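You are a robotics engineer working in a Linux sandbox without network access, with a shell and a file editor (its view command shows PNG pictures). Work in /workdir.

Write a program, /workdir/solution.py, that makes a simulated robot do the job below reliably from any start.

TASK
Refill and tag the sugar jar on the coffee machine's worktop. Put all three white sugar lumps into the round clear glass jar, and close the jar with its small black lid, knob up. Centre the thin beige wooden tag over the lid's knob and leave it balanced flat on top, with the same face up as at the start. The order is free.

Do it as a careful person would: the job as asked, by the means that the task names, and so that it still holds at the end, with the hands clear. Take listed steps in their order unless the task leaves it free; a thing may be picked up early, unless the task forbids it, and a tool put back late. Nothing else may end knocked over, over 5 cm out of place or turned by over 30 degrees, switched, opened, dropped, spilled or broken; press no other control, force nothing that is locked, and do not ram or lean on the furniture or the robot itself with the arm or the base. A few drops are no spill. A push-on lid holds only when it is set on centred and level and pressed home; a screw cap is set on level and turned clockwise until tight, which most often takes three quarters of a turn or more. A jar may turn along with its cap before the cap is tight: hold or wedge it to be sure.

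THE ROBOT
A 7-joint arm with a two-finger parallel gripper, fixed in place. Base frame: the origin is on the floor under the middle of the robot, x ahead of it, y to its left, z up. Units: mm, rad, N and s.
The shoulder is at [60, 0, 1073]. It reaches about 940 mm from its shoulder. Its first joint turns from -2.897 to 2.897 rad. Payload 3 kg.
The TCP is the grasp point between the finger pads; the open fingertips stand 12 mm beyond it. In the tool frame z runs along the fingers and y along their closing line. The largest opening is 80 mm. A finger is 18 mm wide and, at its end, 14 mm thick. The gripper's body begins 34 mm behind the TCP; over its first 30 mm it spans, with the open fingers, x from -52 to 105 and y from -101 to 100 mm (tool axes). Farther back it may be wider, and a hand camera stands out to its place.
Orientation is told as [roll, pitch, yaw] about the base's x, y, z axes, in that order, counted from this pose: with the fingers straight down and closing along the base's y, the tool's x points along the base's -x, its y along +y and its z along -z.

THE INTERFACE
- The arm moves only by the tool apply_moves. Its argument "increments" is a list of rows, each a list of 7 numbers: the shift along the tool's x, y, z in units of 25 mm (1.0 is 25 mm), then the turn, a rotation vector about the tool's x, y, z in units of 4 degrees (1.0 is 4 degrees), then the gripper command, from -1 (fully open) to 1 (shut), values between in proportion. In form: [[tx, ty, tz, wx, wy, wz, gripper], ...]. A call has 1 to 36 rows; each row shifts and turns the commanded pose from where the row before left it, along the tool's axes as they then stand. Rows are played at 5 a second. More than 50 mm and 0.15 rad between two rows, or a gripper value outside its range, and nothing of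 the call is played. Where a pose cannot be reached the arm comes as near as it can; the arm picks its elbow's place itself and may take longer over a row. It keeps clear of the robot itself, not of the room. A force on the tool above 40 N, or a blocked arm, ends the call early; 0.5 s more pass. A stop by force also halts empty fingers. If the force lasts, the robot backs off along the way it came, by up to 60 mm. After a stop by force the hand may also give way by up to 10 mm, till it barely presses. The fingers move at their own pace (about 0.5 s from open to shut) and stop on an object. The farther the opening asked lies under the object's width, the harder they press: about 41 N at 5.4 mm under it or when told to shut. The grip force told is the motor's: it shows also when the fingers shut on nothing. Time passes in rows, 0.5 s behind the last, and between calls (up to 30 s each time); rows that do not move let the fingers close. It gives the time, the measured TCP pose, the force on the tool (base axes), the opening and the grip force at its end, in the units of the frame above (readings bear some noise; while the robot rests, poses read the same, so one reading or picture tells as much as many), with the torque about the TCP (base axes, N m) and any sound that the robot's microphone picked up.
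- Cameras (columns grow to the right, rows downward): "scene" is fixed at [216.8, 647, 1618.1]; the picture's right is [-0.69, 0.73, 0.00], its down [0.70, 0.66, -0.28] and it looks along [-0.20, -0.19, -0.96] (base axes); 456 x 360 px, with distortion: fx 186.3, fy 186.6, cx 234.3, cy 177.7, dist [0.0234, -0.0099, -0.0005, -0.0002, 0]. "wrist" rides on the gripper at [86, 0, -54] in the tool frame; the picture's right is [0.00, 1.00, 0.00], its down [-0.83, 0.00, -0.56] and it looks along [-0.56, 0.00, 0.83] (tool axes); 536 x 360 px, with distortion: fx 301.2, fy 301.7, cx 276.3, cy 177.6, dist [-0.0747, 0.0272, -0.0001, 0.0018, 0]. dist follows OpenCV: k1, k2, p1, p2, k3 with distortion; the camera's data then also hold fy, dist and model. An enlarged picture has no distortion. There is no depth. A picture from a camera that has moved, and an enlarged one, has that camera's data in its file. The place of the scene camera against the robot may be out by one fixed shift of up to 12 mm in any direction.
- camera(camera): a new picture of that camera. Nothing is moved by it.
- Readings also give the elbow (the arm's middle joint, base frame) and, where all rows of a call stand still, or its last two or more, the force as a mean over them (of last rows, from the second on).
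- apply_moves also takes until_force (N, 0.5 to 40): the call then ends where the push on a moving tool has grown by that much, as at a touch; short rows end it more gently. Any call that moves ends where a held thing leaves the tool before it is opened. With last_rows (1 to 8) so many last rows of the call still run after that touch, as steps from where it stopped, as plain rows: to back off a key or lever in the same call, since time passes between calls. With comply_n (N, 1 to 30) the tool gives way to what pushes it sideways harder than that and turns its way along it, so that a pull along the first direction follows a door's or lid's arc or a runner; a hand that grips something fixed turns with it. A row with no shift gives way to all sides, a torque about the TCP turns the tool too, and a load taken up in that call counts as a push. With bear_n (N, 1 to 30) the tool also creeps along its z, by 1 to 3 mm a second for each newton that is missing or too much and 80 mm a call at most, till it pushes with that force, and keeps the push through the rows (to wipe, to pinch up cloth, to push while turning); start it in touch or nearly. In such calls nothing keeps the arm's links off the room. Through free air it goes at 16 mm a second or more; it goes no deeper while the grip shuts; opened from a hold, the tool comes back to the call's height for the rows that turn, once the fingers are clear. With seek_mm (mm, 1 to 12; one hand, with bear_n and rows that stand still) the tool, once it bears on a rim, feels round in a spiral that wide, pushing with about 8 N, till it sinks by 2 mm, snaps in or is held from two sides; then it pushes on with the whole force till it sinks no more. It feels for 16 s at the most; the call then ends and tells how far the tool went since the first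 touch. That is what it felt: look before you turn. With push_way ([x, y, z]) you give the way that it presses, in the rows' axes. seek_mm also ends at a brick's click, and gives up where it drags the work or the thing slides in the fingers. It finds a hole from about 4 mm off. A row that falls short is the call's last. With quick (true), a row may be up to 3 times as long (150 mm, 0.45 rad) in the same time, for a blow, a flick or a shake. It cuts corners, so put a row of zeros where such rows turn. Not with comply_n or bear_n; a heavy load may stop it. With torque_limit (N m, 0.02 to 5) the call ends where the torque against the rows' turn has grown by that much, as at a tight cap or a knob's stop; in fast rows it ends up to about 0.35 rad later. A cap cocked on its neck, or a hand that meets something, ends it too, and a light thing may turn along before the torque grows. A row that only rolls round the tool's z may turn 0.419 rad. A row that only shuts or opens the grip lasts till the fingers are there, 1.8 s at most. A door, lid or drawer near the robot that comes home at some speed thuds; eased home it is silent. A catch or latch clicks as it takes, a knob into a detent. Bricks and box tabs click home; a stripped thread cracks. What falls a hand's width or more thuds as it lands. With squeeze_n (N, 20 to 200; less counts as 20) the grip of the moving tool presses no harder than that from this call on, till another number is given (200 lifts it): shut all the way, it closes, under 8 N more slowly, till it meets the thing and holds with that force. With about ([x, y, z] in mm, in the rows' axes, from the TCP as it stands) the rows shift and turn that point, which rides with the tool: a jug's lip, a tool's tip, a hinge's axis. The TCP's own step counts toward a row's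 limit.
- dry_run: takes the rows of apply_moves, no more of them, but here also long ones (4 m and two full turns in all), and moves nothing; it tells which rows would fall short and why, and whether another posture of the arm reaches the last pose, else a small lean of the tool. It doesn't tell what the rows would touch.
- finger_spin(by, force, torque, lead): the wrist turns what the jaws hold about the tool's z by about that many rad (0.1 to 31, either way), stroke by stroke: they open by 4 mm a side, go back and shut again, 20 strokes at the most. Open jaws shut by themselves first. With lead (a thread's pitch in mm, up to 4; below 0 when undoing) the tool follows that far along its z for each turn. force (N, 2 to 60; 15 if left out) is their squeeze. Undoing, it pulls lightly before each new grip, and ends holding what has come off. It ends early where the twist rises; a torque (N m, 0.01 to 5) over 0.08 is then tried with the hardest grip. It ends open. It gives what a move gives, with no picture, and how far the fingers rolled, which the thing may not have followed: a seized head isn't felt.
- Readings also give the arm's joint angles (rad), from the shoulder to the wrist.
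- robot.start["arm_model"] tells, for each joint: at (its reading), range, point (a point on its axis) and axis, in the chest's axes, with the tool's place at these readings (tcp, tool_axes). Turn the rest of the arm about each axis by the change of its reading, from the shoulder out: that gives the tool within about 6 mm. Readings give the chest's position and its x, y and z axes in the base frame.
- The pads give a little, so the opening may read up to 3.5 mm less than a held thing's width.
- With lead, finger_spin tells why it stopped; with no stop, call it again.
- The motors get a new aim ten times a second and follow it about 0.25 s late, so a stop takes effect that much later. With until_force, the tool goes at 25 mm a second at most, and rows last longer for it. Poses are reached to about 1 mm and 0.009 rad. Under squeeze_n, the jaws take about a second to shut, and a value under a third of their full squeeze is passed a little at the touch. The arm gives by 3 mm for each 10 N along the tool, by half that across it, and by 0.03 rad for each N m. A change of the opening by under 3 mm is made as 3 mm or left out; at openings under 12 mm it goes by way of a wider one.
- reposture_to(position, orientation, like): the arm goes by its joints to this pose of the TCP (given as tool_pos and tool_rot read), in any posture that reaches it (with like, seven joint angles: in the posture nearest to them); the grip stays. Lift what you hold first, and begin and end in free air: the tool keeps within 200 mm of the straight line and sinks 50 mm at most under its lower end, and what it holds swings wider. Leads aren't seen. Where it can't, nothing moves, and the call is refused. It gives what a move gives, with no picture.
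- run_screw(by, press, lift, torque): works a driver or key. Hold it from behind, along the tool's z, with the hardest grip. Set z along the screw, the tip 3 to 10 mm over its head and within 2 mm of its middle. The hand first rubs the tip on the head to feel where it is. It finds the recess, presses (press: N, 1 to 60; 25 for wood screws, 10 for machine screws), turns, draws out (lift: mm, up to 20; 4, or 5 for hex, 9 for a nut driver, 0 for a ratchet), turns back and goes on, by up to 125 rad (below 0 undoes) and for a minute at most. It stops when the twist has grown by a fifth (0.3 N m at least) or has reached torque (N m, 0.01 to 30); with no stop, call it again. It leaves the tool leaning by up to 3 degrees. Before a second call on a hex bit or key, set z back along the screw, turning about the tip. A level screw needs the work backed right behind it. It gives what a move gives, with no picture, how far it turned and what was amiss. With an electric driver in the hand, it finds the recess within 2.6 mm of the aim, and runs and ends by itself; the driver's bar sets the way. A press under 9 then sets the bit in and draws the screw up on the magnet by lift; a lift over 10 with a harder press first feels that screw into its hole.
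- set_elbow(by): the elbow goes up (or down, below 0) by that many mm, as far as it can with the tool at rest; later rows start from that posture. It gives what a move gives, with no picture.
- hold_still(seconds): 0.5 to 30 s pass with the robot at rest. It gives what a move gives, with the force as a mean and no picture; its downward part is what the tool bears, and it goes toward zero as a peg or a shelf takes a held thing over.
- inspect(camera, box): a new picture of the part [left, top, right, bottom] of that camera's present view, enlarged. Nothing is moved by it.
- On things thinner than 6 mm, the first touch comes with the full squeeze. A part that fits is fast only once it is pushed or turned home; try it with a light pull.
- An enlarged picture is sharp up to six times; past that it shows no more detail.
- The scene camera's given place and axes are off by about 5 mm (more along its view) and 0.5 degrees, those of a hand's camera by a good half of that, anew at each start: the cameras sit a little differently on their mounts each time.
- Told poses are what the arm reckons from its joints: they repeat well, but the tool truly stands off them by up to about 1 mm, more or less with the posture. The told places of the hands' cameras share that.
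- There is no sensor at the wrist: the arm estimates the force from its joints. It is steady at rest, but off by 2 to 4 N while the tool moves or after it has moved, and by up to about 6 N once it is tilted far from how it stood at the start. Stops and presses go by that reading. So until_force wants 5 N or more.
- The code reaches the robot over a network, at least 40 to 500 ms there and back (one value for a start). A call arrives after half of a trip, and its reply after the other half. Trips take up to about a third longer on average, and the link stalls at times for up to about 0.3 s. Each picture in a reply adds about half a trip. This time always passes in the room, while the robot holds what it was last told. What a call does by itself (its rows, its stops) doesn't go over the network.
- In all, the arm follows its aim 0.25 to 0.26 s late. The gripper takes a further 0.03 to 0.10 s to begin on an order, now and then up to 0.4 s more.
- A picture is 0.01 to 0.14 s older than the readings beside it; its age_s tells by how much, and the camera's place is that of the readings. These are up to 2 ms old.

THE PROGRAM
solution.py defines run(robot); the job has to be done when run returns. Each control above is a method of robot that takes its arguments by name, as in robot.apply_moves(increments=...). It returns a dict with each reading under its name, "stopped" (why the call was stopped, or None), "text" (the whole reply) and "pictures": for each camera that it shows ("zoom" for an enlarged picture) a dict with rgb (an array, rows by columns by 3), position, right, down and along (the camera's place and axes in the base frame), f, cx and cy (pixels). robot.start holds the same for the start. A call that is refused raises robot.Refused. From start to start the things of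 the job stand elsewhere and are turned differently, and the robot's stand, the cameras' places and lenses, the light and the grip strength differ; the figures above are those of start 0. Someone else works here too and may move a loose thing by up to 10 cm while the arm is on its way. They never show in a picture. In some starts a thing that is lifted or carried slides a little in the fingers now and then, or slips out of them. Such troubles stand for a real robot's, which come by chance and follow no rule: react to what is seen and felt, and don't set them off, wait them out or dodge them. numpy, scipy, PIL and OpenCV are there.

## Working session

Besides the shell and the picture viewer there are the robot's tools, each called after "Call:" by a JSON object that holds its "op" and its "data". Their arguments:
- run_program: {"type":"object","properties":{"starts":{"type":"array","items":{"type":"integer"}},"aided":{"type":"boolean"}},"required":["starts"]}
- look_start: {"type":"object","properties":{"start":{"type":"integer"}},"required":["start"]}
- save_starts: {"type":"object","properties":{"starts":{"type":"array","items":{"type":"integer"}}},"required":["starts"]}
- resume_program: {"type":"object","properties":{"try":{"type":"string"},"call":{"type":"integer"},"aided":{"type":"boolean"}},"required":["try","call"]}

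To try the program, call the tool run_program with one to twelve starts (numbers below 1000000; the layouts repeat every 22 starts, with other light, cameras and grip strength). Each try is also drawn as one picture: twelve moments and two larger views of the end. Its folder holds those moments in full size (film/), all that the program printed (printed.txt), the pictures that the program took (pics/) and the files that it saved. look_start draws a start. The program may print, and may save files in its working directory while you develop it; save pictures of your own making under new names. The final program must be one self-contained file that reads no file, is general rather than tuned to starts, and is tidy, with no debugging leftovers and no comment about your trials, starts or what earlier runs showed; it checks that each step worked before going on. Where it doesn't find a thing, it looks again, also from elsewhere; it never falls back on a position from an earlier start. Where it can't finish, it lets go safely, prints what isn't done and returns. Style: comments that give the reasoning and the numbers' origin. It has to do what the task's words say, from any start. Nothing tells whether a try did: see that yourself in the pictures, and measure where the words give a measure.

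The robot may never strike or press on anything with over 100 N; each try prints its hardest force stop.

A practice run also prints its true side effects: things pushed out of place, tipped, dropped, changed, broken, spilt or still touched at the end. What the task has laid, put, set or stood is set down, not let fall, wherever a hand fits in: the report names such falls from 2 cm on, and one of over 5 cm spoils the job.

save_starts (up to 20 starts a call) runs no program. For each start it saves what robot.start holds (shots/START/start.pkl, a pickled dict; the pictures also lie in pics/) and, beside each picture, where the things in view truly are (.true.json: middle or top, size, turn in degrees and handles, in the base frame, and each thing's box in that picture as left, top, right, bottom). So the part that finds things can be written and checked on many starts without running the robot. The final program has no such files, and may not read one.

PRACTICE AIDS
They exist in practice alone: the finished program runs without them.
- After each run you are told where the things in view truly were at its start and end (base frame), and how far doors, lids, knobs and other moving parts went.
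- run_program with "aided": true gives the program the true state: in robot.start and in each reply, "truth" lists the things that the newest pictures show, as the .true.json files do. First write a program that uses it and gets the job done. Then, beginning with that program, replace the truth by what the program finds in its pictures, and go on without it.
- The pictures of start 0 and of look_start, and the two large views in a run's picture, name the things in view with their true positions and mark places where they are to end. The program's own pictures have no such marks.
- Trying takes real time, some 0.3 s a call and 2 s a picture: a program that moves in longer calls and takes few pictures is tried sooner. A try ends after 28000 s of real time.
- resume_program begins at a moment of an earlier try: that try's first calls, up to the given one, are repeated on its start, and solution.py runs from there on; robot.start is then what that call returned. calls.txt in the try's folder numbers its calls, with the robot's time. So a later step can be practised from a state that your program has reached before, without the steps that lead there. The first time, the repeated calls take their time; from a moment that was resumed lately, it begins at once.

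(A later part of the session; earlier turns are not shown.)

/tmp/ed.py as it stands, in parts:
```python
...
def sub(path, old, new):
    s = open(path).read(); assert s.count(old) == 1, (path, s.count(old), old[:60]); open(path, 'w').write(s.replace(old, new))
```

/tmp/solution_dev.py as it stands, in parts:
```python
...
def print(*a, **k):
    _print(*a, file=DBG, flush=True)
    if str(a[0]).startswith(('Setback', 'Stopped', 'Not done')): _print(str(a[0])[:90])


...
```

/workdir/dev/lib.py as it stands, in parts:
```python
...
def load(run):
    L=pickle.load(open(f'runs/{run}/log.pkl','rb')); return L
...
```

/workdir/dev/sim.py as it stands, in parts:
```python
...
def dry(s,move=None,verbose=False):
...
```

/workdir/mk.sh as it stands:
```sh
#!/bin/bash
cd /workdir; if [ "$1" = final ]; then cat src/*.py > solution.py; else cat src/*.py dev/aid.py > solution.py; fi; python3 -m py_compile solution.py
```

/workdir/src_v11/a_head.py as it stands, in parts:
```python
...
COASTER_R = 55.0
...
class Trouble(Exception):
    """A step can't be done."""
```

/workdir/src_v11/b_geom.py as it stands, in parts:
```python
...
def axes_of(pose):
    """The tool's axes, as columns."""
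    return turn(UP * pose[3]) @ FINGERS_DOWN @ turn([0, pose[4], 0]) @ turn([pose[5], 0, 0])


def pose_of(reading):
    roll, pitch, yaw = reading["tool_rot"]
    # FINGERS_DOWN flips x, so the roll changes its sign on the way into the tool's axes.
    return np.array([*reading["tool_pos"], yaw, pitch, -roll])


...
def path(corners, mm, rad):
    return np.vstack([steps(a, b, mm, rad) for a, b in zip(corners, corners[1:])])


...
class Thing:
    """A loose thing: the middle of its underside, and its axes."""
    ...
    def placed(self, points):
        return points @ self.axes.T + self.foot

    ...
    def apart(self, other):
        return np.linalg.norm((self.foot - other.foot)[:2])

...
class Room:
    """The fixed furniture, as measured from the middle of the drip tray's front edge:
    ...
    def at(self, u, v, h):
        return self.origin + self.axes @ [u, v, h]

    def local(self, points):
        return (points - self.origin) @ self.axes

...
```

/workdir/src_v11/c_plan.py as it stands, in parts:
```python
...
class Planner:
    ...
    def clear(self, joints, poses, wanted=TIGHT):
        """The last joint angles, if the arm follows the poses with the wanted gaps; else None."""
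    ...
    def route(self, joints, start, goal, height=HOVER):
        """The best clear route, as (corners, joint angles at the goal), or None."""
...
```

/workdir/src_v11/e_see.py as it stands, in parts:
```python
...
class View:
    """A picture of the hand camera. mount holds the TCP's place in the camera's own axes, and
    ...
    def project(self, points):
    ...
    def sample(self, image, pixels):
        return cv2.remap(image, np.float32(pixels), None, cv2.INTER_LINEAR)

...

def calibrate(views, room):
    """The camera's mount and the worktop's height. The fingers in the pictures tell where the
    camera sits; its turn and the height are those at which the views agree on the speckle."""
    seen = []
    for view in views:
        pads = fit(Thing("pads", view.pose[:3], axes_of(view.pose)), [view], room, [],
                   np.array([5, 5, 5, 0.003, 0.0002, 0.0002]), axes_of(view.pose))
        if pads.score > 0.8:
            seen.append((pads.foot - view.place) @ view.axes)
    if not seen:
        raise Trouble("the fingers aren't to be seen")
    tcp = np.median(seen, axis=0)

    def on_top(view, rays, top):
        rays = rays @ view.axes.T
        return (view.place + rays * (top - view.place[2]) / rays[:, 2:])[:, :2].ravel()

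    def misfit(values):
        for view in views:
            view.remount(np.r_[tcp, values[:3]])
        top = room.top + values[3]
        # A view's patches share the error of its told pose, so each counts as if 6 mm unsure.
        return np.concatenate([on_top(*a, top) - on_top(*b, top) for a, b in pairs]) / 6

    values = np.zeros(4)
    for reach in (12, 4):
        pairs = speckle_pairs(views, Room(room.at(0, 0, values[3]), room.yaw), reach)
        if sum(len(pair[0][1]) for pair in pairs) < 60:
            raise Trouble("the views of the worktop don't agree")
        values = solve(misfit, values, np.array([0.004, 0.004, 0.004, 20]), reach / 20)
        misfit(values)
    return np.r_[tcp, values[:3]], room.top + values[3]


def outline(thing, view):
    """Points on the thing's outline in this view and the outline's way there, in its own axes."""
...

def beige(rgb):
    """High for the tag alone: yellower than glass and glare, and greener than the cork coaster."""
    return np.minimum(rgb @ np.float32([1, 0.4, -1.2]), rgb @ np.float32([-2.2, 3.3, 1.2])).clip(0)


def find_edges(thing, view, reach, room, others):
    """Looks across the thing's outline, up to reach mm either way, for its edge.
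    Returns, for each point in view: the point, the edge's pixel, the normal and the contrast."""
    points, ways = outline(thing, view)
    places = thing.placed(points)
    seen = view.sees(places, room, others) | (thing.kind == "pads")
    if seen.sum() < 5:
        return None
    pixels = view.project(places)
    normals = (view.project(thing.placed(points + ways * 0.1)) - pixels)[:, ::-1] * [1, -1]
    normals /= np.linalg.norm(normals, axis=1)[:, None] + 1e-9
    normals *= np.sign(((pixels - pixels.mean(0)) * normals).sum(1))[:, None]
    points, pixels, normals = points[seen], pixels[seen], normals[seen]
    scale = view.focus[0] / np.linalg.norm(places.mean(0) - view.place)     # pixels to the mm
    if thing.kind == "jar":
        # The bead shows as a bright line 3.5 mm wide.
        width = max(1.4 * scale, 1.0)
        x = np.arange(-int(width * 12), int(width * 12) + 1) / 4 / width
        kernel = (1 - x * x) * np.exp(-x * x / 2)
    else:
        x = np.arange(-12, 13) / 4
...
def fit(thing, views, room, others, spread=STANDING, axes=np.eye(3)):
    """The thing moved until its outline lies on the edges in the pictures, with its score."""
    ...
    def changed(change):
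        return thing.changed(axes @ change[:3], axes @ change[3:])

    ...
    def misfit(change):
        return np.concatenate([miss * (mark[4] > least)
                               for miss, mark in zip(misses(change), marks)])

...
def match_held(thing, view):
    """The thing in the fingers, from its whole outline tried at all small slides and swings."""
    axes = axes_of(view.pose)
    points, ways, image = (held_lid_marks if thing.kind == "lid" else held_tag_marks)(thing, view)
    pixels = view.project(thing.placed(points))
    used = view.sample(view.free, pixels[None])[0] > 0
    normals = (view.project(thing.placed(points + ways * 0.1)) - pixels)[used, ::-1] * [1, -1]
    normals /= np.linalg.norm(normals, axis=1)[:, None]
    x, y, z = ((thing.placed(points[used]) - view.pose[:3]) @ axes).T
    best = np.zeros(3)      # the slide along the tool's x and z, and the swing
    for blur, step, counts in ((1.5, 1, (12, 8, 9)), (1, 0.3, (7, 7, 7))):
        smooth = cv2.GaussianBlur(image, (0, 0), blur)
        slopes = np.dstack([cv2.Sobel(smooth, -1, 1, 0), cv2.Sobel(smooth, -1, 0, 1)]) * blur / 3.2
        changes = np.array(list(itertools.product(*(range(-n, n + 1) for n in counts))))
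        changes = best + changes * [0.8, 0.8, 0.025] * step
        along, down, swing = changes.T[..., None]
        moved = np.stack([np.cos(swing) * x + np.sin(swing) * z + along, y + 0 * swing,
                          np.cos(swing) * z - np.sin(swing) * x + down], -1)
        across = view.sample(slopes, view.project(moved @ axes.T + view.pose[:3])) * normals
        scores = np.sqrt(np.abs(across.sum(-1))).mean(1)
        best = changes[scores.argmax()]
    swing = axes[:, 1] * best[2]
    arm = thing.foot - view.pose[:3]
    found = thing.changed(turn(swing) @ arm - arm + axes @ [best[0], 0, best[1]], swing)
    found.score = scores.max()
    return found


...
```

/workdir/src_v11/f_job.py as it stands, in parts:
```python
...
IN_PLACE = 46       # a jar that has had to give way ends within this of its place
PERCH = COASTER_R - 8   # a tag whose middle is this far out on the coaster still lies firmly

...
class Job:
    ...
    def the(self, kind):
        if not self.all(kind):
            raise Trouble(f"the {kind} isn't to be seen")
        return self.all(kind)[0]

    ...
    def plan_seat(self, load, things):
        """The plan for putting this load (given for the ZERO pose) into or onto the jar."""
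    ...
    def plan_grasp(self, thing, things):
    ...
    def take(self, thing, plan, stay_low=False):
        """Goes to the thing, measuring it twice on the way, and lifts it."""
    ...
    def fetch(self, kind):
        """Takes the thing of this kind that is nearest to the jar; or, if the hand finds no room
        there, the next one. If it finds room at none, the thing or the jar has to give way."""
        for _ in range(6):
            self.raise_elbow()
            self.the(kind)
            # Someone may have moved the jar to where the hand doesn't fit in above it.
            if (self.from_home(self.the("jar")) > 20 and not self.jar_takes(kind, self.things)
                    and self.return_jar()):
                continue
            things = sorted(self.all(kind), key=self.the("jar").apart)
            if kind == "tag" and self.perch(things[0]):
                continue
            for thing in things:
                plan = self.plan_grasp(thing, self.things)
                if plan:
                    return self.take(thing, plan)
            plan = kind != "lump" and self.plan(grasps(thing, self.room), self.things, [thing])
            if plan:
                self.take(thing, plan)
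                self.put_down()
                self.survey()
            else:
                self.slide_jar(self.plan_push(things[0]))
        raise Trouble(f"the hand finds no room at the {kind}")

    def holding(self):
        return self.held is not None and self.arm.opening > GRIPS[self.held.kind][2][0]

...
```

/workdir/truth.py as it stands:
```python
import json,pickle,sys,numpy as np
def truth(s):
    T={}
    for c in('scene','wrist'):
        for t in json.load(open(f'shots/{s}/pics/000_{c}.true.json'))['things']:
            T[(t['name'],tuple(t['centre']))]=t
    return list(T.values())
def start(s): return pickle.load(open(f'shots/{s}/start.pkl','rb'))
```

```bash
cd /workdir && cat /tmp/ed.py; cat dev/gripexp.py; ls runs | tail -40 | tr '\n' ' '; for r in runs/03[7-9]* runs/04[01]*; do echo "== $r"; head -c 2500 $r/printed.txt; done
```

```text
import re
def sub(path, old, new):
    s = open(path).read(); assert s.count(old) == 1, (path, s.count(old), old[:60]); open(path, 'w').write(s.replace(old, new))
import sys
body='''
def run(robot):
    S = %s
    arm = Arm(robot)
    def where(tag):
        T = robot.camera(camera="wrist")["truth"]; T = T["things"] if isinstance(T, dict) else T
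        t = [t for t in T if "tag" in t["name"]]
        print(tag, t and ((t[0]["centre"] - arm.pose[:3]) @ axes_of(arm.pose)).round(1).tolist(), t and t[0]["tilt"], arm.opening, arm.reading["gripper_force"], end=" | ")
    low = arm.pose
    try:
        arm.grip(0, squeeze_n=S); where("grip")
        for h in range(15, 140, 15):
            arm.play([shifted(low, UP * h)]); where(h)
        high = arm.pose
        for k in list(range(1, 6)) + list(range(4, -1, -1)):
            arm.play([shifted(high, np.array([-14, 6, 0]) * 2 * k - [7, 0, 0]), shifted(high, np.array([-14, 6, 0]) * 2 * k)]); where(f"s{k}")
    except Trouble as e:
        print("LOST", str(e)[:60])
''' % sys.argv[1]
open('solution.py','w').write(''.join(open(f'src/{f}.py').read() for f in ('a_head','b_geom','d_arm'))+body)
033_start119 033_start120 033_start121 033_start129 033_start131 034_start119 035_start115 036_start132 036_start133 036_start134 036_start135 036_start136 036_start137 036_start138 036_start139 036_start140 036_start141 036_start142 036_start143 038_start139 039_start133 040_start133 041_start133 042_start139 042_start141 043_start144 043_start145 043_start146 043_start147 043_start148 043_start149 043_start150 043_start151 043_start152 043_start153 043_start154 043_start155 045_start144 046_start144 047_start144 == runs/038_start139
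time_s: 2.0
tool_pos: [-14.8, 389.9, 1236.6]
tool_rot: [-0.002, -0.03, 0.174]
ft_force: [-1.1, -0.7, -0.8]
ft_torque: [0.1, -0.16, -0.14]
gripper_width: 79.9
gripper_force: 0.0
joint angles: [1.079, -0.599, 0.508, 2.138, 0.248, 1.536, 1.328]
elbow: [-31.1, -85.1, 1375.0]
out of reach, approached as far as the arm can: row 3 (row 3: the arm would meet the robot's body; short by 3.0 mm and 0.087 rad)
joints allow a turn about the tool's z of: [0.0, 0.0]
chest position: [0.0, 0.0, 1072.9]
chest axes: [[1.0, 0.0, 0.0], [0.0, 1.0, 0.0], [0.0, 0.0, 1.0]]
[[0, 0, 0, 0, 0, -25.2, -1]] would fall short: row 1 (row 1: the arm would meet the robot's body; short by 0.0 mm and 1.745 rad; another posture of the arm reaches the last pose)
[[-1, 2, 0, 0, 0, 0, -1]] would fall short: row 1 (row 1: the arm would meet the robot's body; short by 56.0 mm and 0.0 rad; another posture of the arm reaches the last pose)
[[0, 0, 0, 0, -4, 0, -1]] would fall short: row 1 (row 1: the arm would meet the robot's body; short by 0.0 mm and 0.262 rad; no clear posture reaches the last pose from here; it does with the tool turned by [-0.052, 0.262, 0.0] rad about the base axes)
== runs/039_start133
every row is in reach
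grip [14.7, 0.4, 2.7] 0 47.2 18.9 | LOST the arm stopped in row 10: the held thing left the tool; the
== runs/040_start133
every row is in reach
grip [14.8, 0.3, 2.8] 0 46.9 28.5 | LOST the arm stopped in row 13: the held thing left the tool; the
== runs/041_start133
grip [14.8, 0.2, 2.7] 0 46.9 29.0 | 15 [15.0, -0.0, 2.2] 0 46.9 28.8 | 30 [13.9, 0.4, 2.7] 0 46.9 29.2 | 45 [14.1, 0.2, 3.0] 1 47.9 0.2 | 60 [14.2, 0.2, 3.2] 1 46.9 28.9 | 75 [14.8, 0.3, 2.9] 1 46.9 29.4 | 90 [14.4, 0.3, 3.1] 1 46.9 28.9 | 105 [14.1, 0.4, 2.6] 1 46.9 29.1 | 120 [14.2, 0.2, 2.8] 1 46.9 28.8 | 135 [14.6, 0.6, 2.6] 1 46.9 28.8 | s1 [14.1, -0.1, 2.7] 1 46.9 29.2 | s2 [14.3, -0.2, 2.5] 1 46.9 29.3 | s3 [14.0, 0.1, 5.7] 6 46.9 28.7 | s4 [14.7, 0.3, 5.4] 5 46.9 28.8 | s5 [13.7, 0.6, 5.2] 5 46.9 28.7 | s4 [14.0, -0.3, 4.6] 5 46.9 28.9 | s3 [14.0, 0.6, 4.7] 5 46.9 28.8 | s2 [14.5, -0.3, 5.1] 5 46.9 29.2 | s1 [13.6, -0.2, 4.7] 5 46.9 28.5 | s0 [13.9, 0.5, 5.5] 5 46.9 28.7 | 
```

```bash
cd /workdir && python3 - <<'EOF'
exec(open('/tmp/ed.py').read())
sub('src/e_see.py','''def calibrate(views, room):
    """The camera's mount and the worktop's height. The fingers in the pictures tell where the
    camera sits; its turn and the height are those at which the views agree on the speckle."""
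    seen = []
    for view in views:
        pads = fit(Thing("pads", view.pose[:3], axes_of(view.pose)), [view], room, [],
                   np.array([5, 5, 5, 0.003, 0.0002, 0.0002]), axes_of(view.pose))
        if pads.score > 0.8:
            seen.append((pads.foot - view.place) @ view.axes)
    if not seen:
        raise Trouble("the fingers aren't to be seen")
    tcp = np.median(seen, axis=0)

''','''def find_tcp(view, room):
    """The TCP's place in the camera's own axes, from the fingers in the picture, as a list."""
    axes, spread = axes_of(view.pose), np.array([5, 5, 5, 0.003, 0.0002, 0.0002])
    # A fit draws from 6 mm off, and the camera may sit three times as far from its told place.
    for shift in sorted(itertools.product(range(-14, 15, 7), repeat=2), key=np.linalg.norm):
        guess = Thing("pads", view.pose[:3] + view.axes[:, :2] @ shift, axes)
        pads = fit(guess, [view], room, [], spread, axes)
        if pads.score > 0.8:
            return [(pads.foot - view.place) @ view.axes]
    return []


def calibrate(views, room):
    """The camera's mount and the worktop's height. The fingers in the pictures tell where the
    camera sits; its turn and the height are those at which the views agree on the speckle."""
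    seen = [place for view in views for place in find_tcp(view, room)]
    if not seen:
        raise Trouble("the fingers aren't to be seen")
    tcp = np.median(seen, axis=0)

    def remount(values):
        for view in views:
            view.remount(np.r_[tcp, values[:3]])

''')
sub('src/e_see.py','''    def misfit(values):
        for view in views:
            view.remount(np.r_[tcp, values[:3]])
        top''','''    def misfit(values):
        remount(values)
        top''')
sub('src/e_see.py','''    for reach in (12, 4):
        pairs =''','''    for reach in (12, 4):
        remount(values)
        pairs =''')
sub('src/e_see.py','''reach / 20)
        misfit(values)
    return''','''reach / 20)
    remount(values)
    return''')
EOF
cat > dev/pads2.py <<'EOF'
import sys; sys.path.insert(0,'dev')
exec(open('dev/lib.py').read())
import os
rng=np.random.default_rng(0); room=Room([0,0,0],0); R=[]
for d in sorted(os.listdir('shots'),key=int):
    if not os.path.exists(f'shots/{d}/start.pkl'): continue
    st=pickle.load(open(f'shots/{d}/start.pkl','rb'))
    pose=pose_of(st); v=View(st['pictures']['wrist'],pose,st['gripper_width'])
    t=time.time(); f=find_tcp(v,room); t=time.time()-t
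    told=(pose[:3]-v.place)@v.axes
    if not f: print(d,'NONE'); continue
    off=f[0]-told; R.append(off)
    if np.linalg.norm(off)>8: print(d,off,round(t,2))
    for k in range(8):
        e=rng.normal(0,6,3); v.place=pose[:3]-v.axes@(f[0]+e)
        g=find_tcp(v,room)
        if not g or np.abs(g[0]-f[0]).max()>0.5: print('   ',d,'extra',e,g and g[0]-f[0])
print(np.mean(R,0),np.std(R,0),len(R))
EOF
python3 dev/pads2.py
```

```text
    1 extra [-1.88  8.75 11.76] []
    3 extra [ 6.02 -3.71 10.93] []
    9 extra [ 18.4   -0.46 -12.1 ] []
    9 extra [ -7.54  -7.09 -10.61] []
    11 extra [ -1.32  -3.18 -17.62] []
    12 extra [-22.63   1.56  -0.15] []
    17 extra [  6.6   -1.93 -17.8 ] []
    18 extra [ 6.36  4.62 12.  ] [12.43  9.26 22.85]
    19 extra [ -1.79  -2.07 -15.04] []
    19 extra [ -1.52 -23.4    2.78] []
    22 extra [ 2.22 -1.99 10.88] []
    22 extra [ 4.87 -1.22 -9.46] []
    22 extra [  2.24  -6.86 -10.3 ] []
    23 extra [  1.05  -1.92 -11.42] []
    27 extra [-3.59  4.6  14.35] []
    28 extra [ 5.1  -3.63  8.26] [4.51 3.67 8.18]
    28 extra [ 9.78  7.8  -2.08] [4.55 3.77 8.26]
    30 extra [-8.77  5.1  11.1 ] []
    30 extra [-2.28  0.28 -7.45] []
    30 extra [ -7.12  -6.35 -10.32] []
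    30 extra [  7.32   3.05 -11.5 ] []
    31 extra [ 1.01 -2.71 12.7 ] []
    32 extra [ 3.38 -6.26 14.83] []
35 [ 1.85 -3.36  8.21] 0.03
    39 extra [ 1.79  6.94 10.53] []
    139 extra [2.24 3.52 8.28] []
    139 extra [-2.01  2.91  9.69] []
153 [-14.62  11.67   6.98] 0.37
    153 extra [-19.18  -6.56   4.77] []
    153 extra [-3.52 -9.76 11.55] []
    153 extra [-13.     8.29  -7.71] []
    1000 extra [ 3.52  2.69 17.1 ] []
    1002 extra [ -3.4   -0.92 -10.44] []
    1003 extra [ -0.58  -3.54 -15.07] []
    1003 extra [  4.03   1.94 -10.46] []
    1004 extra [ 9.07 -2.85  9.97] [5.03 4.31 8.36]
    1005 extra [  3.3   -2.74 -10.17] []
    1006 extra [-17.97  -0.53   9.25] []
    1006 extra [-2.18 -0.64 16.45] []
    1007 extra [ -8.52   3.27 -11.76] []
    1008 extra [-7.69  0.37 11.86] []
    1009 extra [-0.33  1.45 -9.81] []
    1009 extra [-1.94  0.91 13.16] []
    1010 extra [  1.89   2.24 -11.62] []
    1011 extra [-12.32   6.27  10.39] []
    1011 extra [-12.76  10.14 -11.64] []
    1012 extra [  1.69   1.08 -13.76] []
    1012 extra [ 5.07  0.67 11.53] []
    1013 extra [-0.55  6.37 12.35] []
    1015 extra [ -3.25   1.7  -11.2 ] []
    1015 extra [  6.57  -1.99 -15.53] []
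    1016 extra [  7.28  -4.5  -13.6 ] []
    1016 extra [  4.89   4.08 -10.5 ] []
[-0.05  0.22  0.87] [2.36 2.34 3.63] 63
```

```bash
cd /workdir && cat dev/sim.py; cat dev/edge.py; sed -n 1,200p dev/mc.py
```

```text
# kinematic dry run of the whole job with true places instead of pictures
exec(open('dev/lib.py').read())
class R: pass
def dry(s,move=None,verbose=False):
    room,T=world(s); r=R(); r.start=start(s); j=Job(r); j.room=room; arm=j.arm; log=[]
    j.home=[t for t in T if t.kind=='jar'][0].foot.copy()
    if move: move(room,T)
    W=list(T); j.things=list(T)
    def jump(corners):
        tr=j.chain.follow(arm.joints,path([arm.pose,*corners],20,.15))
        if tr is None: raise Trouble('SIM joints')
        p=corners[-1]
        arm.reading=dict(arm.reading,**{'joint angles':tr[-1],'tool_pos':p[:3],'tool_rot':[-p[5],p[4],wrap(p[3])]})
    arm.sweep=lambda c,mm=0: jump(c); arm.rest=lambda: None; arm.can_sweep=lambda c: True; j.look=lambda: None
    def feel(p,force=7,mm=2):
        if force in (10,6): p=shifted(p,UP*8)
        if force==7 and j.held and j.held.kind!='lump': p=backed(p,10) if sys._getframe(1).f_code.co_name=='lay' else p
        if force==7 and not j.held and arm.opening>50 and arm.opening<75 and sys._getframe(1).f_code.co_name=='take': p=shifted(p,UP*4)
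        if force==15 and mm==3:
            log.append(f'PUSH {room.local(j.the("jar").foot)[:2].round()}')
        jump([arm.near(p)]); return force in (10,6)
    arm.feel=feel; arm.touch=lambda p,force=7: touch(p,force); j.hides_jar=lambda v: False
    def touch(p,force):
        who=sys._getframe(2).f_code.co_name
        jump([arm.near(shifted(p,UP*10) if who=="set_on_jar" else backed(p,10) if who=='lay' else shifted(p,UP*4))]); return True
    def grip(o,**k):
        arm.asked=o; arm.reading=dict(arm.reading,gripper_width=o if o else {30:15,80:15,36:17,62:47,72:47,56:47}[round(arm.opening)])
    arm.grip=grip
    j.past_load=lambda v: v; j.take_stock=lambda v: None; j.confirm=lambda t,v: (setattr(t,'score',1),t)[1]; j.mind_jar=lambda v: None; j.measure_jar=lambda v: True; j.check_jar=lambda v: None; j.measure_held=lambda v: None
    ap=j.approach
    def approach(pl):
        w=ap(pl); p=w.poses[-1]; sl=len(w.poses)>3 and w.opening!=75
        log.append(f"{'>' if j.held else {30:'L',80:'RAKE',36:'lid',62:'tag',75:'push',72:'TAG',56:'deep'}[w.opening]}{'/'*int(sl)}{np.degrees([wrap(p[3]-room.facing),p[4],p[5]]).round().astype(int).tolist()}".replace(' ','').replace(',0]',']')); return w
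    def reposture(like):
        q=j.chain.follow(np.array(like),[arm.pose]); log.append('RE' if q else 'REFAIL')
        if q: arm.reading=dict(arm.reading,**{'joint angles':q[0]})
    arm.reposture=reposture
    j.approach=approach
    pd=j.put_down
    def put_down():
        h=j.held; g=arm.grip; log.append('draw')
        def gr(o,**k): g(o)
        arm.grip=gr
        try: pd()
        finally: arm.grip=g
    j.put_down=put_down
    t0=time.time(); n=len(j.look_round(LOOKOUTS)); ok=True
    try: j.fill_jar(); j.put_jar_back(); j.close_jar(); getattr(move,'late',lambda *a:0)(room,j); j.place_tag(); log.append('end h %.0f'%room.local(arm.pose[:3])[2])
    except Trouble as e: log.append('FAIL '+str(e)); ok=False
    if verbose or not ok: print(s,n,' '.join(log),f'{time.time()-t0:.0f}s',flush=True)
    return ok,j
if __name__=='__main__':
    for s in [int(x) for x in sys.argv[1:]] or range(22): dry(s,verbose=True)
import sys; L=[int(x) for x in sys.argv[1:]]; sys.argv=sys.argv[:1]
exec(open('dev/sim.py').read().split("if __name__")[0])
ap=Job.approach; OUT=[]
def approach(self,plan):
    if plan and self.held:
        r=self.room; c=np.array([self.arm.pose,*plan[0]]); ins=r.inset(c[:,:3])
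        OUT.append(f"{self.held.kind[:3]} {ins[0]:.0f}/{min(ins[1:-1],default=999):.0f}/{ins[-1]:.0f}".replace('999','-'))
    return ap(self,plan)
Job.approach=approach
for s in L:
    OUT.clear(); t=time.time(); ok,j=dry(s); print(s,ok,' '.join(OUT),f'{time.time()-t:.0f}s')
import sys; A=sys.argv[1:]; sys.argv=sys.argv[:1]; __name__='x'
exec(open('dev/sim.py').read())
def rim(t):
    if t.kind=='jar': return t.placed(circle(JAR_R,2))
    if t.kind=='lid': return t.placed(circle(LID_R,2))
    x,y,_=t.size/2; return t.placed(box_skin((-x,x),(-y,y),(2,2.1),8))
def free(room,t,T,gap):
    p=rim(t)
    return room.inset(p).min()>(gap-5) and room.distance(p).min()>gap and all(o.distance(p).min()>gap and t.distance(o.foot+UP*2)>0 for o in T)
def scenario(s,mode,kind,rng):
    """displace one thing; lumps are gone when lid or tag are concerned"""
    if mode=='lean':
        def move(room,T): T[:]=[t for t in T if t.kind!='lump']
        def late(room,j):
            c=j.the('coaster'); j.things=j.others(j.the('tag'))
            while True:
                a=turn(UP*(room.yaw+rng.uniform(-np.pi-.5,-1.2)))[:,0]; r=rng.uniform(20,100)
                yaw=np.arctan2(a[1],a[0])+rng.normal()*0.7
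                t=Thing('tag',c.foot+a*r,turn(UP*yaw)); far=((t.placed(t.corners())-c.foot)@a).max()
                if r<55: t.foot[2]+=8
                elif c.distance(rim(t)).min()<0:
                    s=8/(far-55); t=t.changed(UP*s*(far-r),np.cross(UP,a)*s)
                if room.inset(rim(t)).min()>0 and room.distance(rim(t)).min()>1: break
            j.things.append(t); move.info=f'r {r:.0f} bearing {np.degrees(wrap(np.arctan2(a[1],a[0])-room.yaw)):.0f} skew {np.degrees(wrap(yaw-np.arctan2(a[1],a[0]),np.pi)):.0f} tilt {np.degrees(t.tilt):.0f}'
        move.late=late; move.info=''; return move
    def move(room,T):
        jar=[t for t in T if t.kind=='jar'][0]
        if kind in('lid','tag'): T[:]=[t for t in T if t.kind!='lump']
        c=[t for t in T if t.kind==kind]; t=c[rng.integers(len(c))]; T.remove(t)
        if kind=='lump' and s==6: T[:]=[t for t in T if t.kind!='lump']
        for _ in range(999):
            a=turn(UP*rng.uniform(0,7))[:,0]
            if mode=='moved': n=t.changed(a*rng.uniform(40,100)); gap=10
            else: n=Thing(kind,jar.foot+a*rng.uniform(55,150),turn(UP*rng.uniform(0,7))); gap=1
            n.foot[2]=room.top
            if free(room,n,T,gap): break
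        else: n=t
        T.append(n); move.info=f'{kind} at {room.local(n.foot)[:2].round()} yaw {np.degrees(wrap(n.yaw-room.yaw,np.pi)):.0f} jar {room.local(jar.foot)[:2].round()} base {room.local(np.array([60,0,915.]))[:2].round()}'
    return move
if A:
  for case in A[2:]:
    mode,kind=case.split(':'); bad=n=0; t0=time.time()
    for k in range(*map(int,A[1].split(','))):
        s=k%22
        mv=scenario(s,mode,kind,np.random.default_rng(k))
        if A[0]=='direct': Job.plan_push=lambda *a: (_ for _ in ()).throw(Trouble('needs room'))
        import io,contextlib; f=io.StringIO()
        with contextlib.redirect_stdout(f): ok,j=dry(s,mv,verbose=True)
        n+=1; bad+=not ok
        if not ok or 'PUSH' in f.getvalue() or 'draw' in f.getvalue(): print('  ',k,mv.info,'|',f.getvalue().strip()[-90:],flush=True)
    print(case,bad,'of',n,f'{time.time()-t0:.0f}s',flush=True)
```

```bash
cd /workdir && cat > dev/camoff.py <<'EOF'
import sys; sys.path.insert(0,'dev')
exec(open('dev/lib.py').read())
import json
room=Room([0,0,0],0)
for d in sys.argv[1:]:
    st=pickle.load(open(f'shots/{d}/start.pkl','rb'))
    pose=pose_of(st); v=View(st['pictures']['wrist'],pose,st['gripper_width'])
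    f=find_tcp(v,room); told=(pose[:3]-v.place)@v.axes
    print(d,'pads offset',f and f[0]-told, 'told',told)
    T=json.load(open(f'shots/{d}/pics/000_wrist.true.json')); T=T['things'] if isinstance(T,dict) else T
    for t in T:
        if 'box' in t and t['name'] in('sugar lump','brew button','wooden jar tag','cork coaster'):
            b=np.array(t['box']); c=(b[:2]+b[2:])/2; P=np.array(t['centre'],float)
            w=View(st['pictures']['wrist'],pose,80,np.r_[f[0],0,0,0]) if f else v
            print('   ',t['name'],'dist %.0f'%np.linalg.norm(P-v.place),'told miss',c-v.project(P),'shift-only miss',c-w.project(P))
EOF
python3 dev/camoff.py 153 22 35 144; python3 -c "
import json;print(open('/workdir/shots/153/pics/000_wrist.true.json').read()[:600])"
```

```text
153 pads offset [-14.62  11.67   6.98] told [ 0.67 40.4  93.31]
    sugar lump dist 418 told miss [-5.18  1.19] shift-only miss [ 4.4 -7.9]
    sugar lump dist 510 told miss [-0.88  2.22] shift-only miss [ 8.82 -4.18]
    wooden jar tag dist 469 told miss [-3.09  1.19] shift-only miss [ 6.33 -5.91]
    brew button dist 302 told miss [4.65 5.94] shift-only miss [25.65 -5.59]
    cork coaster dist 534 told miss [-2.79  1.74] shift-only miss [ 5.09 -3.99]
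22 pads offset [ 2.    5.03 -2.36] told [-0.27 40.4  92.94]
    sugar lump dist 419 told miss [3.36 4.81] shift-only miss [0.59 1.32]
    sugar lump dist 507 told miss [2.15 4.63] shift-only miss [0.87 1.36]
    sugar lump dist 572 told miss [0.39 3.82] shift-only miss [-0.26  0.66]
    wooden jar tag dist 485 told miss [1.86 3.26] shift-only miss [ 0.75 -0.05]
35 pads offset [ 1.85 -3.36  8.21] told [-0.08 41.57 93.51]
    sugar lump dist 583 told miss [-4.53 -2.79] shift-only miss [-0.72 -2.43]
    sugar lump dist 675 told miss [-3.96 -3.81] shift-only miss [-1.31 -1.9 ]
    wooden jar tag dist 518 told miss [-3.36 -3.73] shift-only miss [-1.12 -3.35]
144 pads offset [ 0.03  0.39 -0.3 ] told [ 0.57 40.81 92.9 ]
    sugar lump dist 558 told miss [-0.32  0.4 ] shift-only miss [-0.39  0.19]
    sugar lump dist 583 told miss [-0.52  0.62] shift-only miss [-0.51  0.41]
    sugar lump dist 595 told miss [-0.87  0.75] shift-only miss [-0.95  0.54]
    wooden jar tag dist 652 told miss [-0.47 -0.05] shift-only miss [-0.48 -0.26]
    brew button dist 462 told miss [0.08 1.3 ] shift-only miss [0.01 0.95]
{"time_s": 0.0, "things": [{"name": "sugar lump", "centre": [412.0, 286.0, 921.0], "size": [16.0, 16.0, 12.0], "yaw": -131.0, "tilt": 0, "foot_top_z": [915.0, 927.0], "box": [206, 133, 223, 151]}, {"name": "sugar lump jar", "centre": [301.0, 628.0, 962.0], "size": [100.0, 100.0, 95.0], "yaw": -3.0, "tilt": 0, "foot_top_z": [915.0, 1010.0], "box": [465, 8, 558, 116]}, {"name": "sugar lump", "centre": [563.0, 474.0, 921.0], "size": [16.0, 16.0, 12.0], "yaw": -171.0, "tilt": 0, "foot_top_z": [915.0, 927.0], "box": [337, 219, 349, 232]}, {"name": "sugar jar lid", "centre": [608.0, 311.0, 941.0], "
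```

```bash
cd /workdir && python3 - <<'EOF'
exec(open('/tmp/ed.py').read())
s=open('src/e_see.py').read()
old=s[s.index('def find_tcp'):s.index('def calibrate')]
sub('src/e_see.py',old,'''def find_tcp(view, room):
    """The TCP's place in the camera's own axes, from the fingers in the picture, as a list."""
    pads = Thing("pads", view.pose[:3], axes_of(view.pose))
    points, ways = outline(pads, view)
    pixels, normals = in_picture(pads, points, ways, view)
    normals *= np.sign(((pixels - pixels.mean(0)) * normals).sum(1))[:, None]
    # The camera may sit farther off its told place than a fit draws, so all shifts are tried.
    shifts = np.array(list(itertools.product(np.arange(-18, 19, 1.5), repeat=3)))
    pixels = view.project(pads.placed(points) + shifts[:, None])
    pale, dark = (view.sample(view.grey, pixels + normals * px) + 20 for px in (5, -5))
    best = shifts[np.log(pale / dark).clip(max=0.5).mean(1).argmax()]
    pads = fit(pads.changed(best), [view], room, [], np.array([5, 5, 5, 0.003, 0.0002, 0.0002]),
               pads.axes)
    return [(pads.foot - view.place) @ view.axes] if pads.score > 0.9 else []


''')
sub('src/e_see.py','''def beige(rgb):''','''def in_picture(thing, points, ways, view):
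    """The pixels of such points, and the outline's normals there."""
    pixels = view.project(thing.placed(points))
    normals = (view.project(thing.placed(points + ways * 0.1)) - pixels)[:, ::-1] * [1, -1]
    return pixels, normals / (np.linalg.norm(normals, axis=1)[:, None] + 1e-9)


def beige(rgb):''')
sub('src/e_see.py','''    pixels = view.project(places)
    normals = (view.project(thing.placed(points + ways * 0.1)) - pixels)[:, ::-1] * [1, -1]
    normals /= np.linalg.norm(normals, axis=1)[:, None] + 1e-9
    normals *= np.sign(((pixels - pixels.mean(0)) * normals).sum(1))[:, None]
    points, pixels''','''    pixels, normals = in_picture(thing, points, ways, view)
    points, pixels''')
sub('src/e_see.py','''    return pixels, normals / (np.linalg.norm(normals, axis=1)[:, None] + 1e-9)
''','''    normals /= np.linalg.norm(normals, axis=1)[:, None] + 1e-9
    return pixels, normals * np.sign(((pixels - pixels.mean(0)) * normals).sum(1))[:, None]
''')
sub('src/e_see.py','''and the outline's normals there."""''','''and the outline's outward normals there."""''')
sub('src/e_see.py','''    pixels, normals = in_picture(pads, points, ways, view)
    normals *= np.sign(((pixels - pixels.mean(0)) * normals).sum(1))[:, None]
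''','''    _, normals = in_picture(pads, points, ways, view)
''')
sub('src/e_see.py','''    pixels = view.project(thing.placed(points))
    used = view.sample(view.free, pixels[None])[0] > 0
    normals = (view.project(thing.placed(points + ways * 0.1)) - pixels)[used, ::-1] * [1, -1]
    normals /= np.linalg.norm(normals, axis=1)[:, None]
    x, y, z =''','''    pixels, normals = in_picture(thing, points, ways, view)
    used = view.sample(view.free, pixels[None])[0] > 0
    normals = normals[used]
    x, y, z =''')
EOF
python3 dev/pads2.py; python3 dev/camoff.py 153 22 35
```

```text
    12 extra [-22.63   1.56  -0.15] []
35 [ 1.85 -3.38  8.21] 0.16
153 [ -2.44   2.12 -10.43] 0.16
[0.14 0.07 0.59] [1.5  1.86 3.82] 63
153 pads offset [ -2.44   2.12 -10.43] told [ 0.67 40.4  93.31]
    sugar lump dist 418 told miss [-5.18  1.19] shift-only miss [-1.87  0.55]
    sugar lump dist 510 told miss [-0.88  2.22] shift-only miss [-0.82 -0.08]
    wooden jar tag dist 469 told miss [-3.09  1.19] shift-only miss [-1.72 -0.66]
    brew button dist 302 told miss [4.65 5.94] shift-only miss [0.09 0.26]
    cork coaster dist 534 told miss [-2.79  1.74] shift-only miss [-0.76 -0.8 ]
22 pads offset [ 2.01  5.02 -2.36] told [-0.27 40.4  92.94]
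    sugar lump dist 419 told miss [3.36 4.81] shift-only miss [0.58 1.32]
    sugar lump dist 507 told miss [2.15 4.63] shift-only miss [0.87 1.36]
    sugar lump dist 572 told miss [0.39 3.82] shift-only miss [-0.26  0.66]
    wooden jar tag dist 485 told miss [1.86 3.26] shift-only miss [ 0.75 -0.05]
35 pads offset [ 1.85 -3.38  8.21] told [-0.08 41.57 93.51]
    sugar lump dist 583 told miss [-4.53 -2.79] shift-only miss [-0.72 -2.42]
    sugar lump dist 675 told miss [-3.96 -3.81] shift-only miss [-1.31 -1.89]
    wooden jar tag dist 518 told miss [-3.36 -3.73] shift-only miss [-1.12 -3.34]
```

```bash
cd /workdir && python3 - <<'EOF'
exec(open('/tmp/ed.py').read())
sub('src/f_job.py','''                plan = self.plan_grasp(thing, self.things)
                if plan:
                    return self.take(thing, plan)
''','''                plan = self.plan_grasp(thing, self.things)
                if plan:
                    low = kind != "lump" and thing.apart(self.the("jar")) > WARY + 50
                    self.take(thing, plan, stay_low=low)
                    return self.carry_low() if low else None
''')
sub('src/f_job.py','''    def holding(self):''','''    def carry_low(self):
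        """From a high fall the lid may land on its knob, and the tag on its other face, which no
        picture would tell. So they are turned and carried low, as far as the jar allows."""
        arm, room, here = self.arm, self.room, self.arm.pose
        plan, planner = self.plan_seat(self.held, self.things), self.planner(self.things)
        if plan is None:
            return
        yaw, (u, _, h) = plan[0][-1][3], room.local(here[:3])
        for v in (-95, -115):
            front = np.r_[room.at(u, v, h), here[3:]]
            stop = np.r_[room.at(room.local(self.the("jar").foot)[0] + WARY, v, h), yaw, here[4:]]
            for corners in ([stop], [front, stop], [np.r_[front[:3], stop[3:]], stop]):
                if planner.clear(arm.joints, path([here, *corners], 20, 0.15),
                                 planner.ROOMY) is not None:
                    return arm.sweep(corners, 15)

    def holding(self):''')
sub('src/f_job.py','''PERCH = COASTER_R - 8 ''','''WARY = 260          # a low hand (105 to its side) stays this far from a jar that may move by 100
PERCH = COASTER_R - 8 ''')
EOF
cat > dev/low.py <<'EOF'
import sys; L=[int(x) for x in sys.argv[1:]]; sys.argv=sys.argv[:1]
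exec(open('dev/sim.py').read().split("if __name__")[0])
cl=Job.carry_low; ap=Job.approach; OUT=[]
def carry_low(self):
    a=self.arm.pose; sw=self.arm.sweep; n=[0]
    def sweep(c,mm): n[0]=len(c); sw(c,mm)
    self.arm.sweep=sweep; t=time.time(); cl(self); self.arm.sweep=sw; b=self.arm.pose
    OUT.append(f"| {self.held.kind} {self.room.local(a[:3]).round().astype(int)}->{self.room.local(b[:3])[:2].round().astype(int)} c{n[0]} turn {b[3]-a[3]:.1f}")
def approach(self,plan):
    if plan and self.held and self.held.kind!='lump' and plan[0][-1][2]>1020:
        c=[self.arm.pose,*plan[0]]; OUT.append(f"high rows {len(path(c,15,.11))+2*len(plan[0])}")
    return ap(self,plan)
Job.carry_low=carry_low; Job.approach=approach
for s in L:
    OUT.clear(); t=time.time(); ok,j=dry(s); print(s,ok,' '.join(OUT),f'{time.time()-t:.0f}s',flush=True)
EOF
nproc; seq 0 21 | xargs -P 4 -n 6 python3 dev/low.py | sort -n
```

```text
2
0 True | lid [260   0  70]->[ 31 -95] c2 turn 0.0 high rows 36 | tag [212 -37  42]->[ 31 -95] c1 turn -2.2 high rows 39 9s
1 True | lid [260   0  70]->[ 80 -95] c1 turn 0.0 high rows 28 | tag [205 -26  42]->[ 80 -95] c1 turn -2.0 high rows 30 9s
2 True | lid [260   0  70]->[ 59 -95] c2 turn 0.0 high rows 28 | tag [224 -49  42]->[ 59 -95] c1 turn -2.5 high rows 30 10s
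3 True | lid [260   0  70]->[147 -95] c1 turn 0.0 high rows 28 | tag [241 -58  42]->[147 -95] c1 turn 3.5 high rows 30 7s
4 True | lid [260   0  70]->[ 79 -95] c1 turn 0.0 high rows 28 | tag [249 -60  42]->[ 79 -95] c1 turn 3.3 high rows 30 9s
5 True | lid [260   0  70]->[ 64 -95] c1 turn 0.0 high rows 28 | tag [201 -15  42]->[ 64 -95] c2 turn -1.8 high rows 30 6s
6 5 L[-36,0] >[-68,0] L[5,0] >[-68,0] push[-73,-9] PUSH [-173.  100.] PUSH [-173.  100.] L/[90,17] >[0,0] push[-73,0] PUSH [-235.   81.] PUSH [-235.   81.] lid/[150,0] >[-68,0] tag/[-66,0] >[145,0] deep[145,0] FAIL the hand finds no room 66s
6 False | lid [260 -70  60]->[260 -70] c0 turn 0.0 high rows 66 | tag [225 -50  42]->[  87 -115] c2 turn 2.6 66s
7 True | lid [260   0  70]->[ 69 -95] c1 turn 0.0 high rows 28 | tag [244 -59  42]->[ 69 -95] c1 turn 3.4 high rows 30 3s
8 6 L[-46,0] >[-45,-9] L[-8,0] >[-45,-9] L/[-23,-23] >[-45,-9] lid[0,0] FAIL the hand finds no room 6s
8 False | lid [260   0  70]->[ 105 -115] c2 turn -1.2 6s
9 True | lid [260  -6  71]->[ 14 -95] c1 turn 0.0 high rows 36 | tag [233 -61  43]->[233 -61] c0 turn 0.0 high rows 60 6s
10 True | lid [260   0  70]->[ 84 -95] c1 turn 0.0 high rows 28 | tag [240 -57  42]->[ 84 -95] c1 turn 3.5 high rows 30 3s
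11 True high rows 28 high rows 27 2s
12 True | lid [260   0  70]->[ 51 -95] c2 turn 0.0 high rows 28 | tag [200  -9  42]->[ 51 -95] c1 turn -1.7 high rows 30 7s
13 True | lid [260   0  70]->[107 -95] c1 turn 0.0 high rows 28 | tag [226 -51  42]->[107 -95] c1 turn 3.7 high rows 35 8s
14 True | lid [260   0  70]->[ 17 -95] c2 turn 0.0 high rows 28 | tag [210 -35  42]->[ 17 -95] c1 turn -2.2 high rows 30 7s
15 5 L[15,-23] >[-45,0] L/[-40,0] >[-45,0] L[-28,0] >[-45,0] lid[0,0] FAIL the hand finds no room 28s
15 False | lid [260   0  70]->[  83 -115] c2 turn -0.8 28s
16 True | lid [260   0  70]->[ 26 -95] c2 turn 0.0 high rows 32 | tag [238 -57  42]->[ 26 -95] c1 turn 3.5 high rows 35 5s
17 True | lid [260   0  70]->[ 27 -95] c2 turn 0.0 high rows 28 | tag [201 -14  42]->[ 27 -95] c2 turn -1.8 high rows 30 4s
18 True | lid [260   0  70]->[ 67 -95] c1 turn 0.0 high rows 28 | tag [205 -26  42]->[ 67 -95] c1 turn -2.0 high rows 30 6s
19 True | lid [260   0  70]->[ 37 -95] c2 turn 0.0 high rows 37 | tag [207 -31  42]->[ 37 -95] c1 turn -2.1 high rows 40 8s
20 True | lid [260   0  70]->[ 82 -95] c1 turn 0.0 high rows 28 | tag [237 -56  42]->[ 82 -95] c1 turn 3.5 high rows 30 7s
21 True | lid [260   0  70]->[ 79 -95] c2 turn -0.4 high rows 38 | tag [200 -10  42]->[ 79 -95] c1 turn -1.3 high rows 43 18s
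```

```bash
cd /workdir && python3 - <<'EOF'
exec(open('/tmp/ed.py').read())
s=open('src/f_job.py').read()
old=s[s.index('    def carry_low'):s.index('    def holding')]
sub('src/f_job.py',old,'''    def carry_low(self):
        """From a high fall the lid may land on its knob, and the tag on its other face, which no
        picture would tell. So they are turned and carried low, as far as the jar allows."""
        arm, room, here = self.arm, self.room, self.arm.pose
        plan, planner = self.plan_seat(self.held, self.things), self.planner(self.things)
        if plan is None:
            return
        hover, (u, _, h) = plan[0][-1], room.local(here[:3])
        nearest = room.local(self.the("jar").foot)[0] + WARY
        for v in (-95, -115):
            front = np.r_[room.at(u, v, h), here[3:]]
            stop = np.r_[room.at(nearest, v, h), hover[3], here[4:]]
            for corners in ([stop], [front, stop], [np.r_[front[:3], stop[3:]], stop]):
                joints = planner.clear(arm.joints, path([here, *corners], 20, 0.15), planner.ROOMY)
                if joints is not None and planner.route(joints, stop, hover):
                    arm.sweep(corners, 15)
                    return

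''')
sub('src/f_job.py','''                    return self.carry_low() if low else None
''','''                    if low:
                        self.carry_low()
                    return
''')
EOF
seq 0 21 | xargs -P 2 -n 11 python3 dev/low.py | sort -n
```

```text
0 True | lid [260   0  70]->[ 31 -95] c2 turn 0.0 high rows 36 | tag [212 -37  42]->[ 31 -95] c1 turn -2.2 high rows 39 5s
1 True | lid [260   0  70]->[ 80 -95] c1 turn 0.0 high rows 28 | tag [205 -26  42]->[ 80 -95] c1 turn -2.0 high rows 30 3s
2 True | lid [260   0  70]->[ 59 -95] c2 turn 0.0 high rows 28 | tag [224 -49  42]->[ 59 -95] c1 turn -2.5 high rows 30 4s
3 True | lid [260   0  70]->[147 -95] c1 turn 0.0 high rows 28 | tag [241 -58  42]->[147 -95] c1 turn 3.5 high rows 30 3s
4 True | lid [260   0  70]->[ 79 -95] c1 turn 0.0 high rows 28 | tag [249 -60  42]->[ 79 -95] c1 turn 3.3 high rows 30 4s
5 True | lid [260   0  70]->[ 64 -95] c1 turn 0.0 high rows 28 | tag [201 -15  42]->[ 64 -95] c2 turn -1.8 high rows 30 3s
6 True | lid [260 -70  60]->[260 -70] c0 turn 0.0 high rows 66 | tag [225 -50  42]->[225 -50] c0 turn 0.0 high rows 68 30s
7 True | lid [260   0  70]->[ 69 -95] c1 turn 0.0 high rows 28 | tag [244 -59  42]->[ 69 -95] c1 turn 3.4 high rows 30 3s
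8 True | lid [260   0  70]->[260   0] c0 turn 0.0 high rows 60 | tag [213 -30  43]->[213 -30] c0 turn 0.0 high rows 61 13s
9 True | lid [260  -6  71]->[ 14 -95] c1 turn 0.0 high rows 36 | tag [233 -61  43]->[233 -61] c0 turn 0.0 high rows 60 6s
10 True | lid [260   0  70]->[ 84 -95] c1 turn 0.0 high rows 28 | tag [240 -57  42]->[ 84 -95] c1 turn 3.5 high rows 30 4s
11 True high rows 28 high rows 27 2s
12 True | lid [260   0  70]->[ 51 -95] c2 turn 0.0 high rows 28 | tag [200  -9  42]->[ 51 -95] c1 turn -1.7 high rows 30 3s
13 True | lid [260   0  70]->[107 -95] c1 turn 0.0 high rows 28 | tag [226 -51  42]->[107 -95] c1 turn 3.7 high rows 35 4s
14 True | lid [260   0  70]->[ 17 -95] c2 turn 0.0 high rows 28 | tag [210 -35  42]->[ 17 -95] c1 turn -2.2 high rows 30 3s
15 True | lid [260   0  70]->[260   0] c0 turn 0.0 high rows 59 | tag [218 -44  42]->[218 -44] c0 turn 0.0 high rows 61 16s
16 True | lid [260   0  70]->[ 26 -95] c2 turn 0.0 high rows 32 | tag [238 -57  42]->[ 26 -95] c1 turn 3.5 high rows 35 5s
17 True | lid [260   0  70]->[ 27 -95] c2 turn 0.0 high rows 28 | tag [201 -14  42]->[ 27 -95] c2 turn -1.8 high rows 30 4s
18 True | lid [260   0  70]->[ 67 -95] c1 turn 0.0 high rows 28 | tag [205 -26  42]->[ 67 -95] c1 turn -2.0 high rows 30 4s
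19 True | lid [260   0  70]->[ 37 -95] c2 turn 0.0 high rows 37 | tag [207 -31  42]->[ 37 -95] c1 turn -2.1 high rows 40 5s
20 True | lid [260   0  70]->[ 82 -95] c1 turn 0.0 high rows 28 | tag [237 -56  42]->[ 82 -95] c1 turn 3.5 high rows 30 3s
21 True | lid [260   0  70]->[ 79 -95] c2 turn -0.4 high rows 38 | tag [200 -10  42]->[ 79 -95] c1 turn -1.3 high rows 43 8s
```

```bash
cd /workdir && (timeout 560 python3 dev/mc.py all 0,22 moved:lid moved:tag > /tmp/mc1.txt 2>&1 &  timeout 560 python3 dev/mc.py all 0,22 moved:jar lean:tag > /tmp/mc2.txt 2>&1; wait); grep -h -E "FAIL| of " /tmp/mc1.txt /tmp/mc2.txt | cut -c1-220; awk 'length>100' src/*.py; ./mk.sh final
```

```text
moved:lid 0 of 22 65s
   6 tag at [  76. -125.] yaw 24 jar [-173.  100.] base [-258. -608.] | 6 5 lid[0,-9] >[-45,-9] tag[114,0] FAIL the hand finds no room 5s
moved:tag 1 of 22 62s
moved:jar 0 of 22 212s
   6 r 47 bearing -133 skew 78 tilt 0 | 6 5 lid[0,-9] >[-45,-9] FAIL the hand finds no room at the tag 9s
   9 r 43 bearing -87 skew -66 tilt 0 | 9 5 lid[0,-9] >[0,-9] FAIL the hand finds no room at the tag 1s
lean:tag 2 of 22 67s
```

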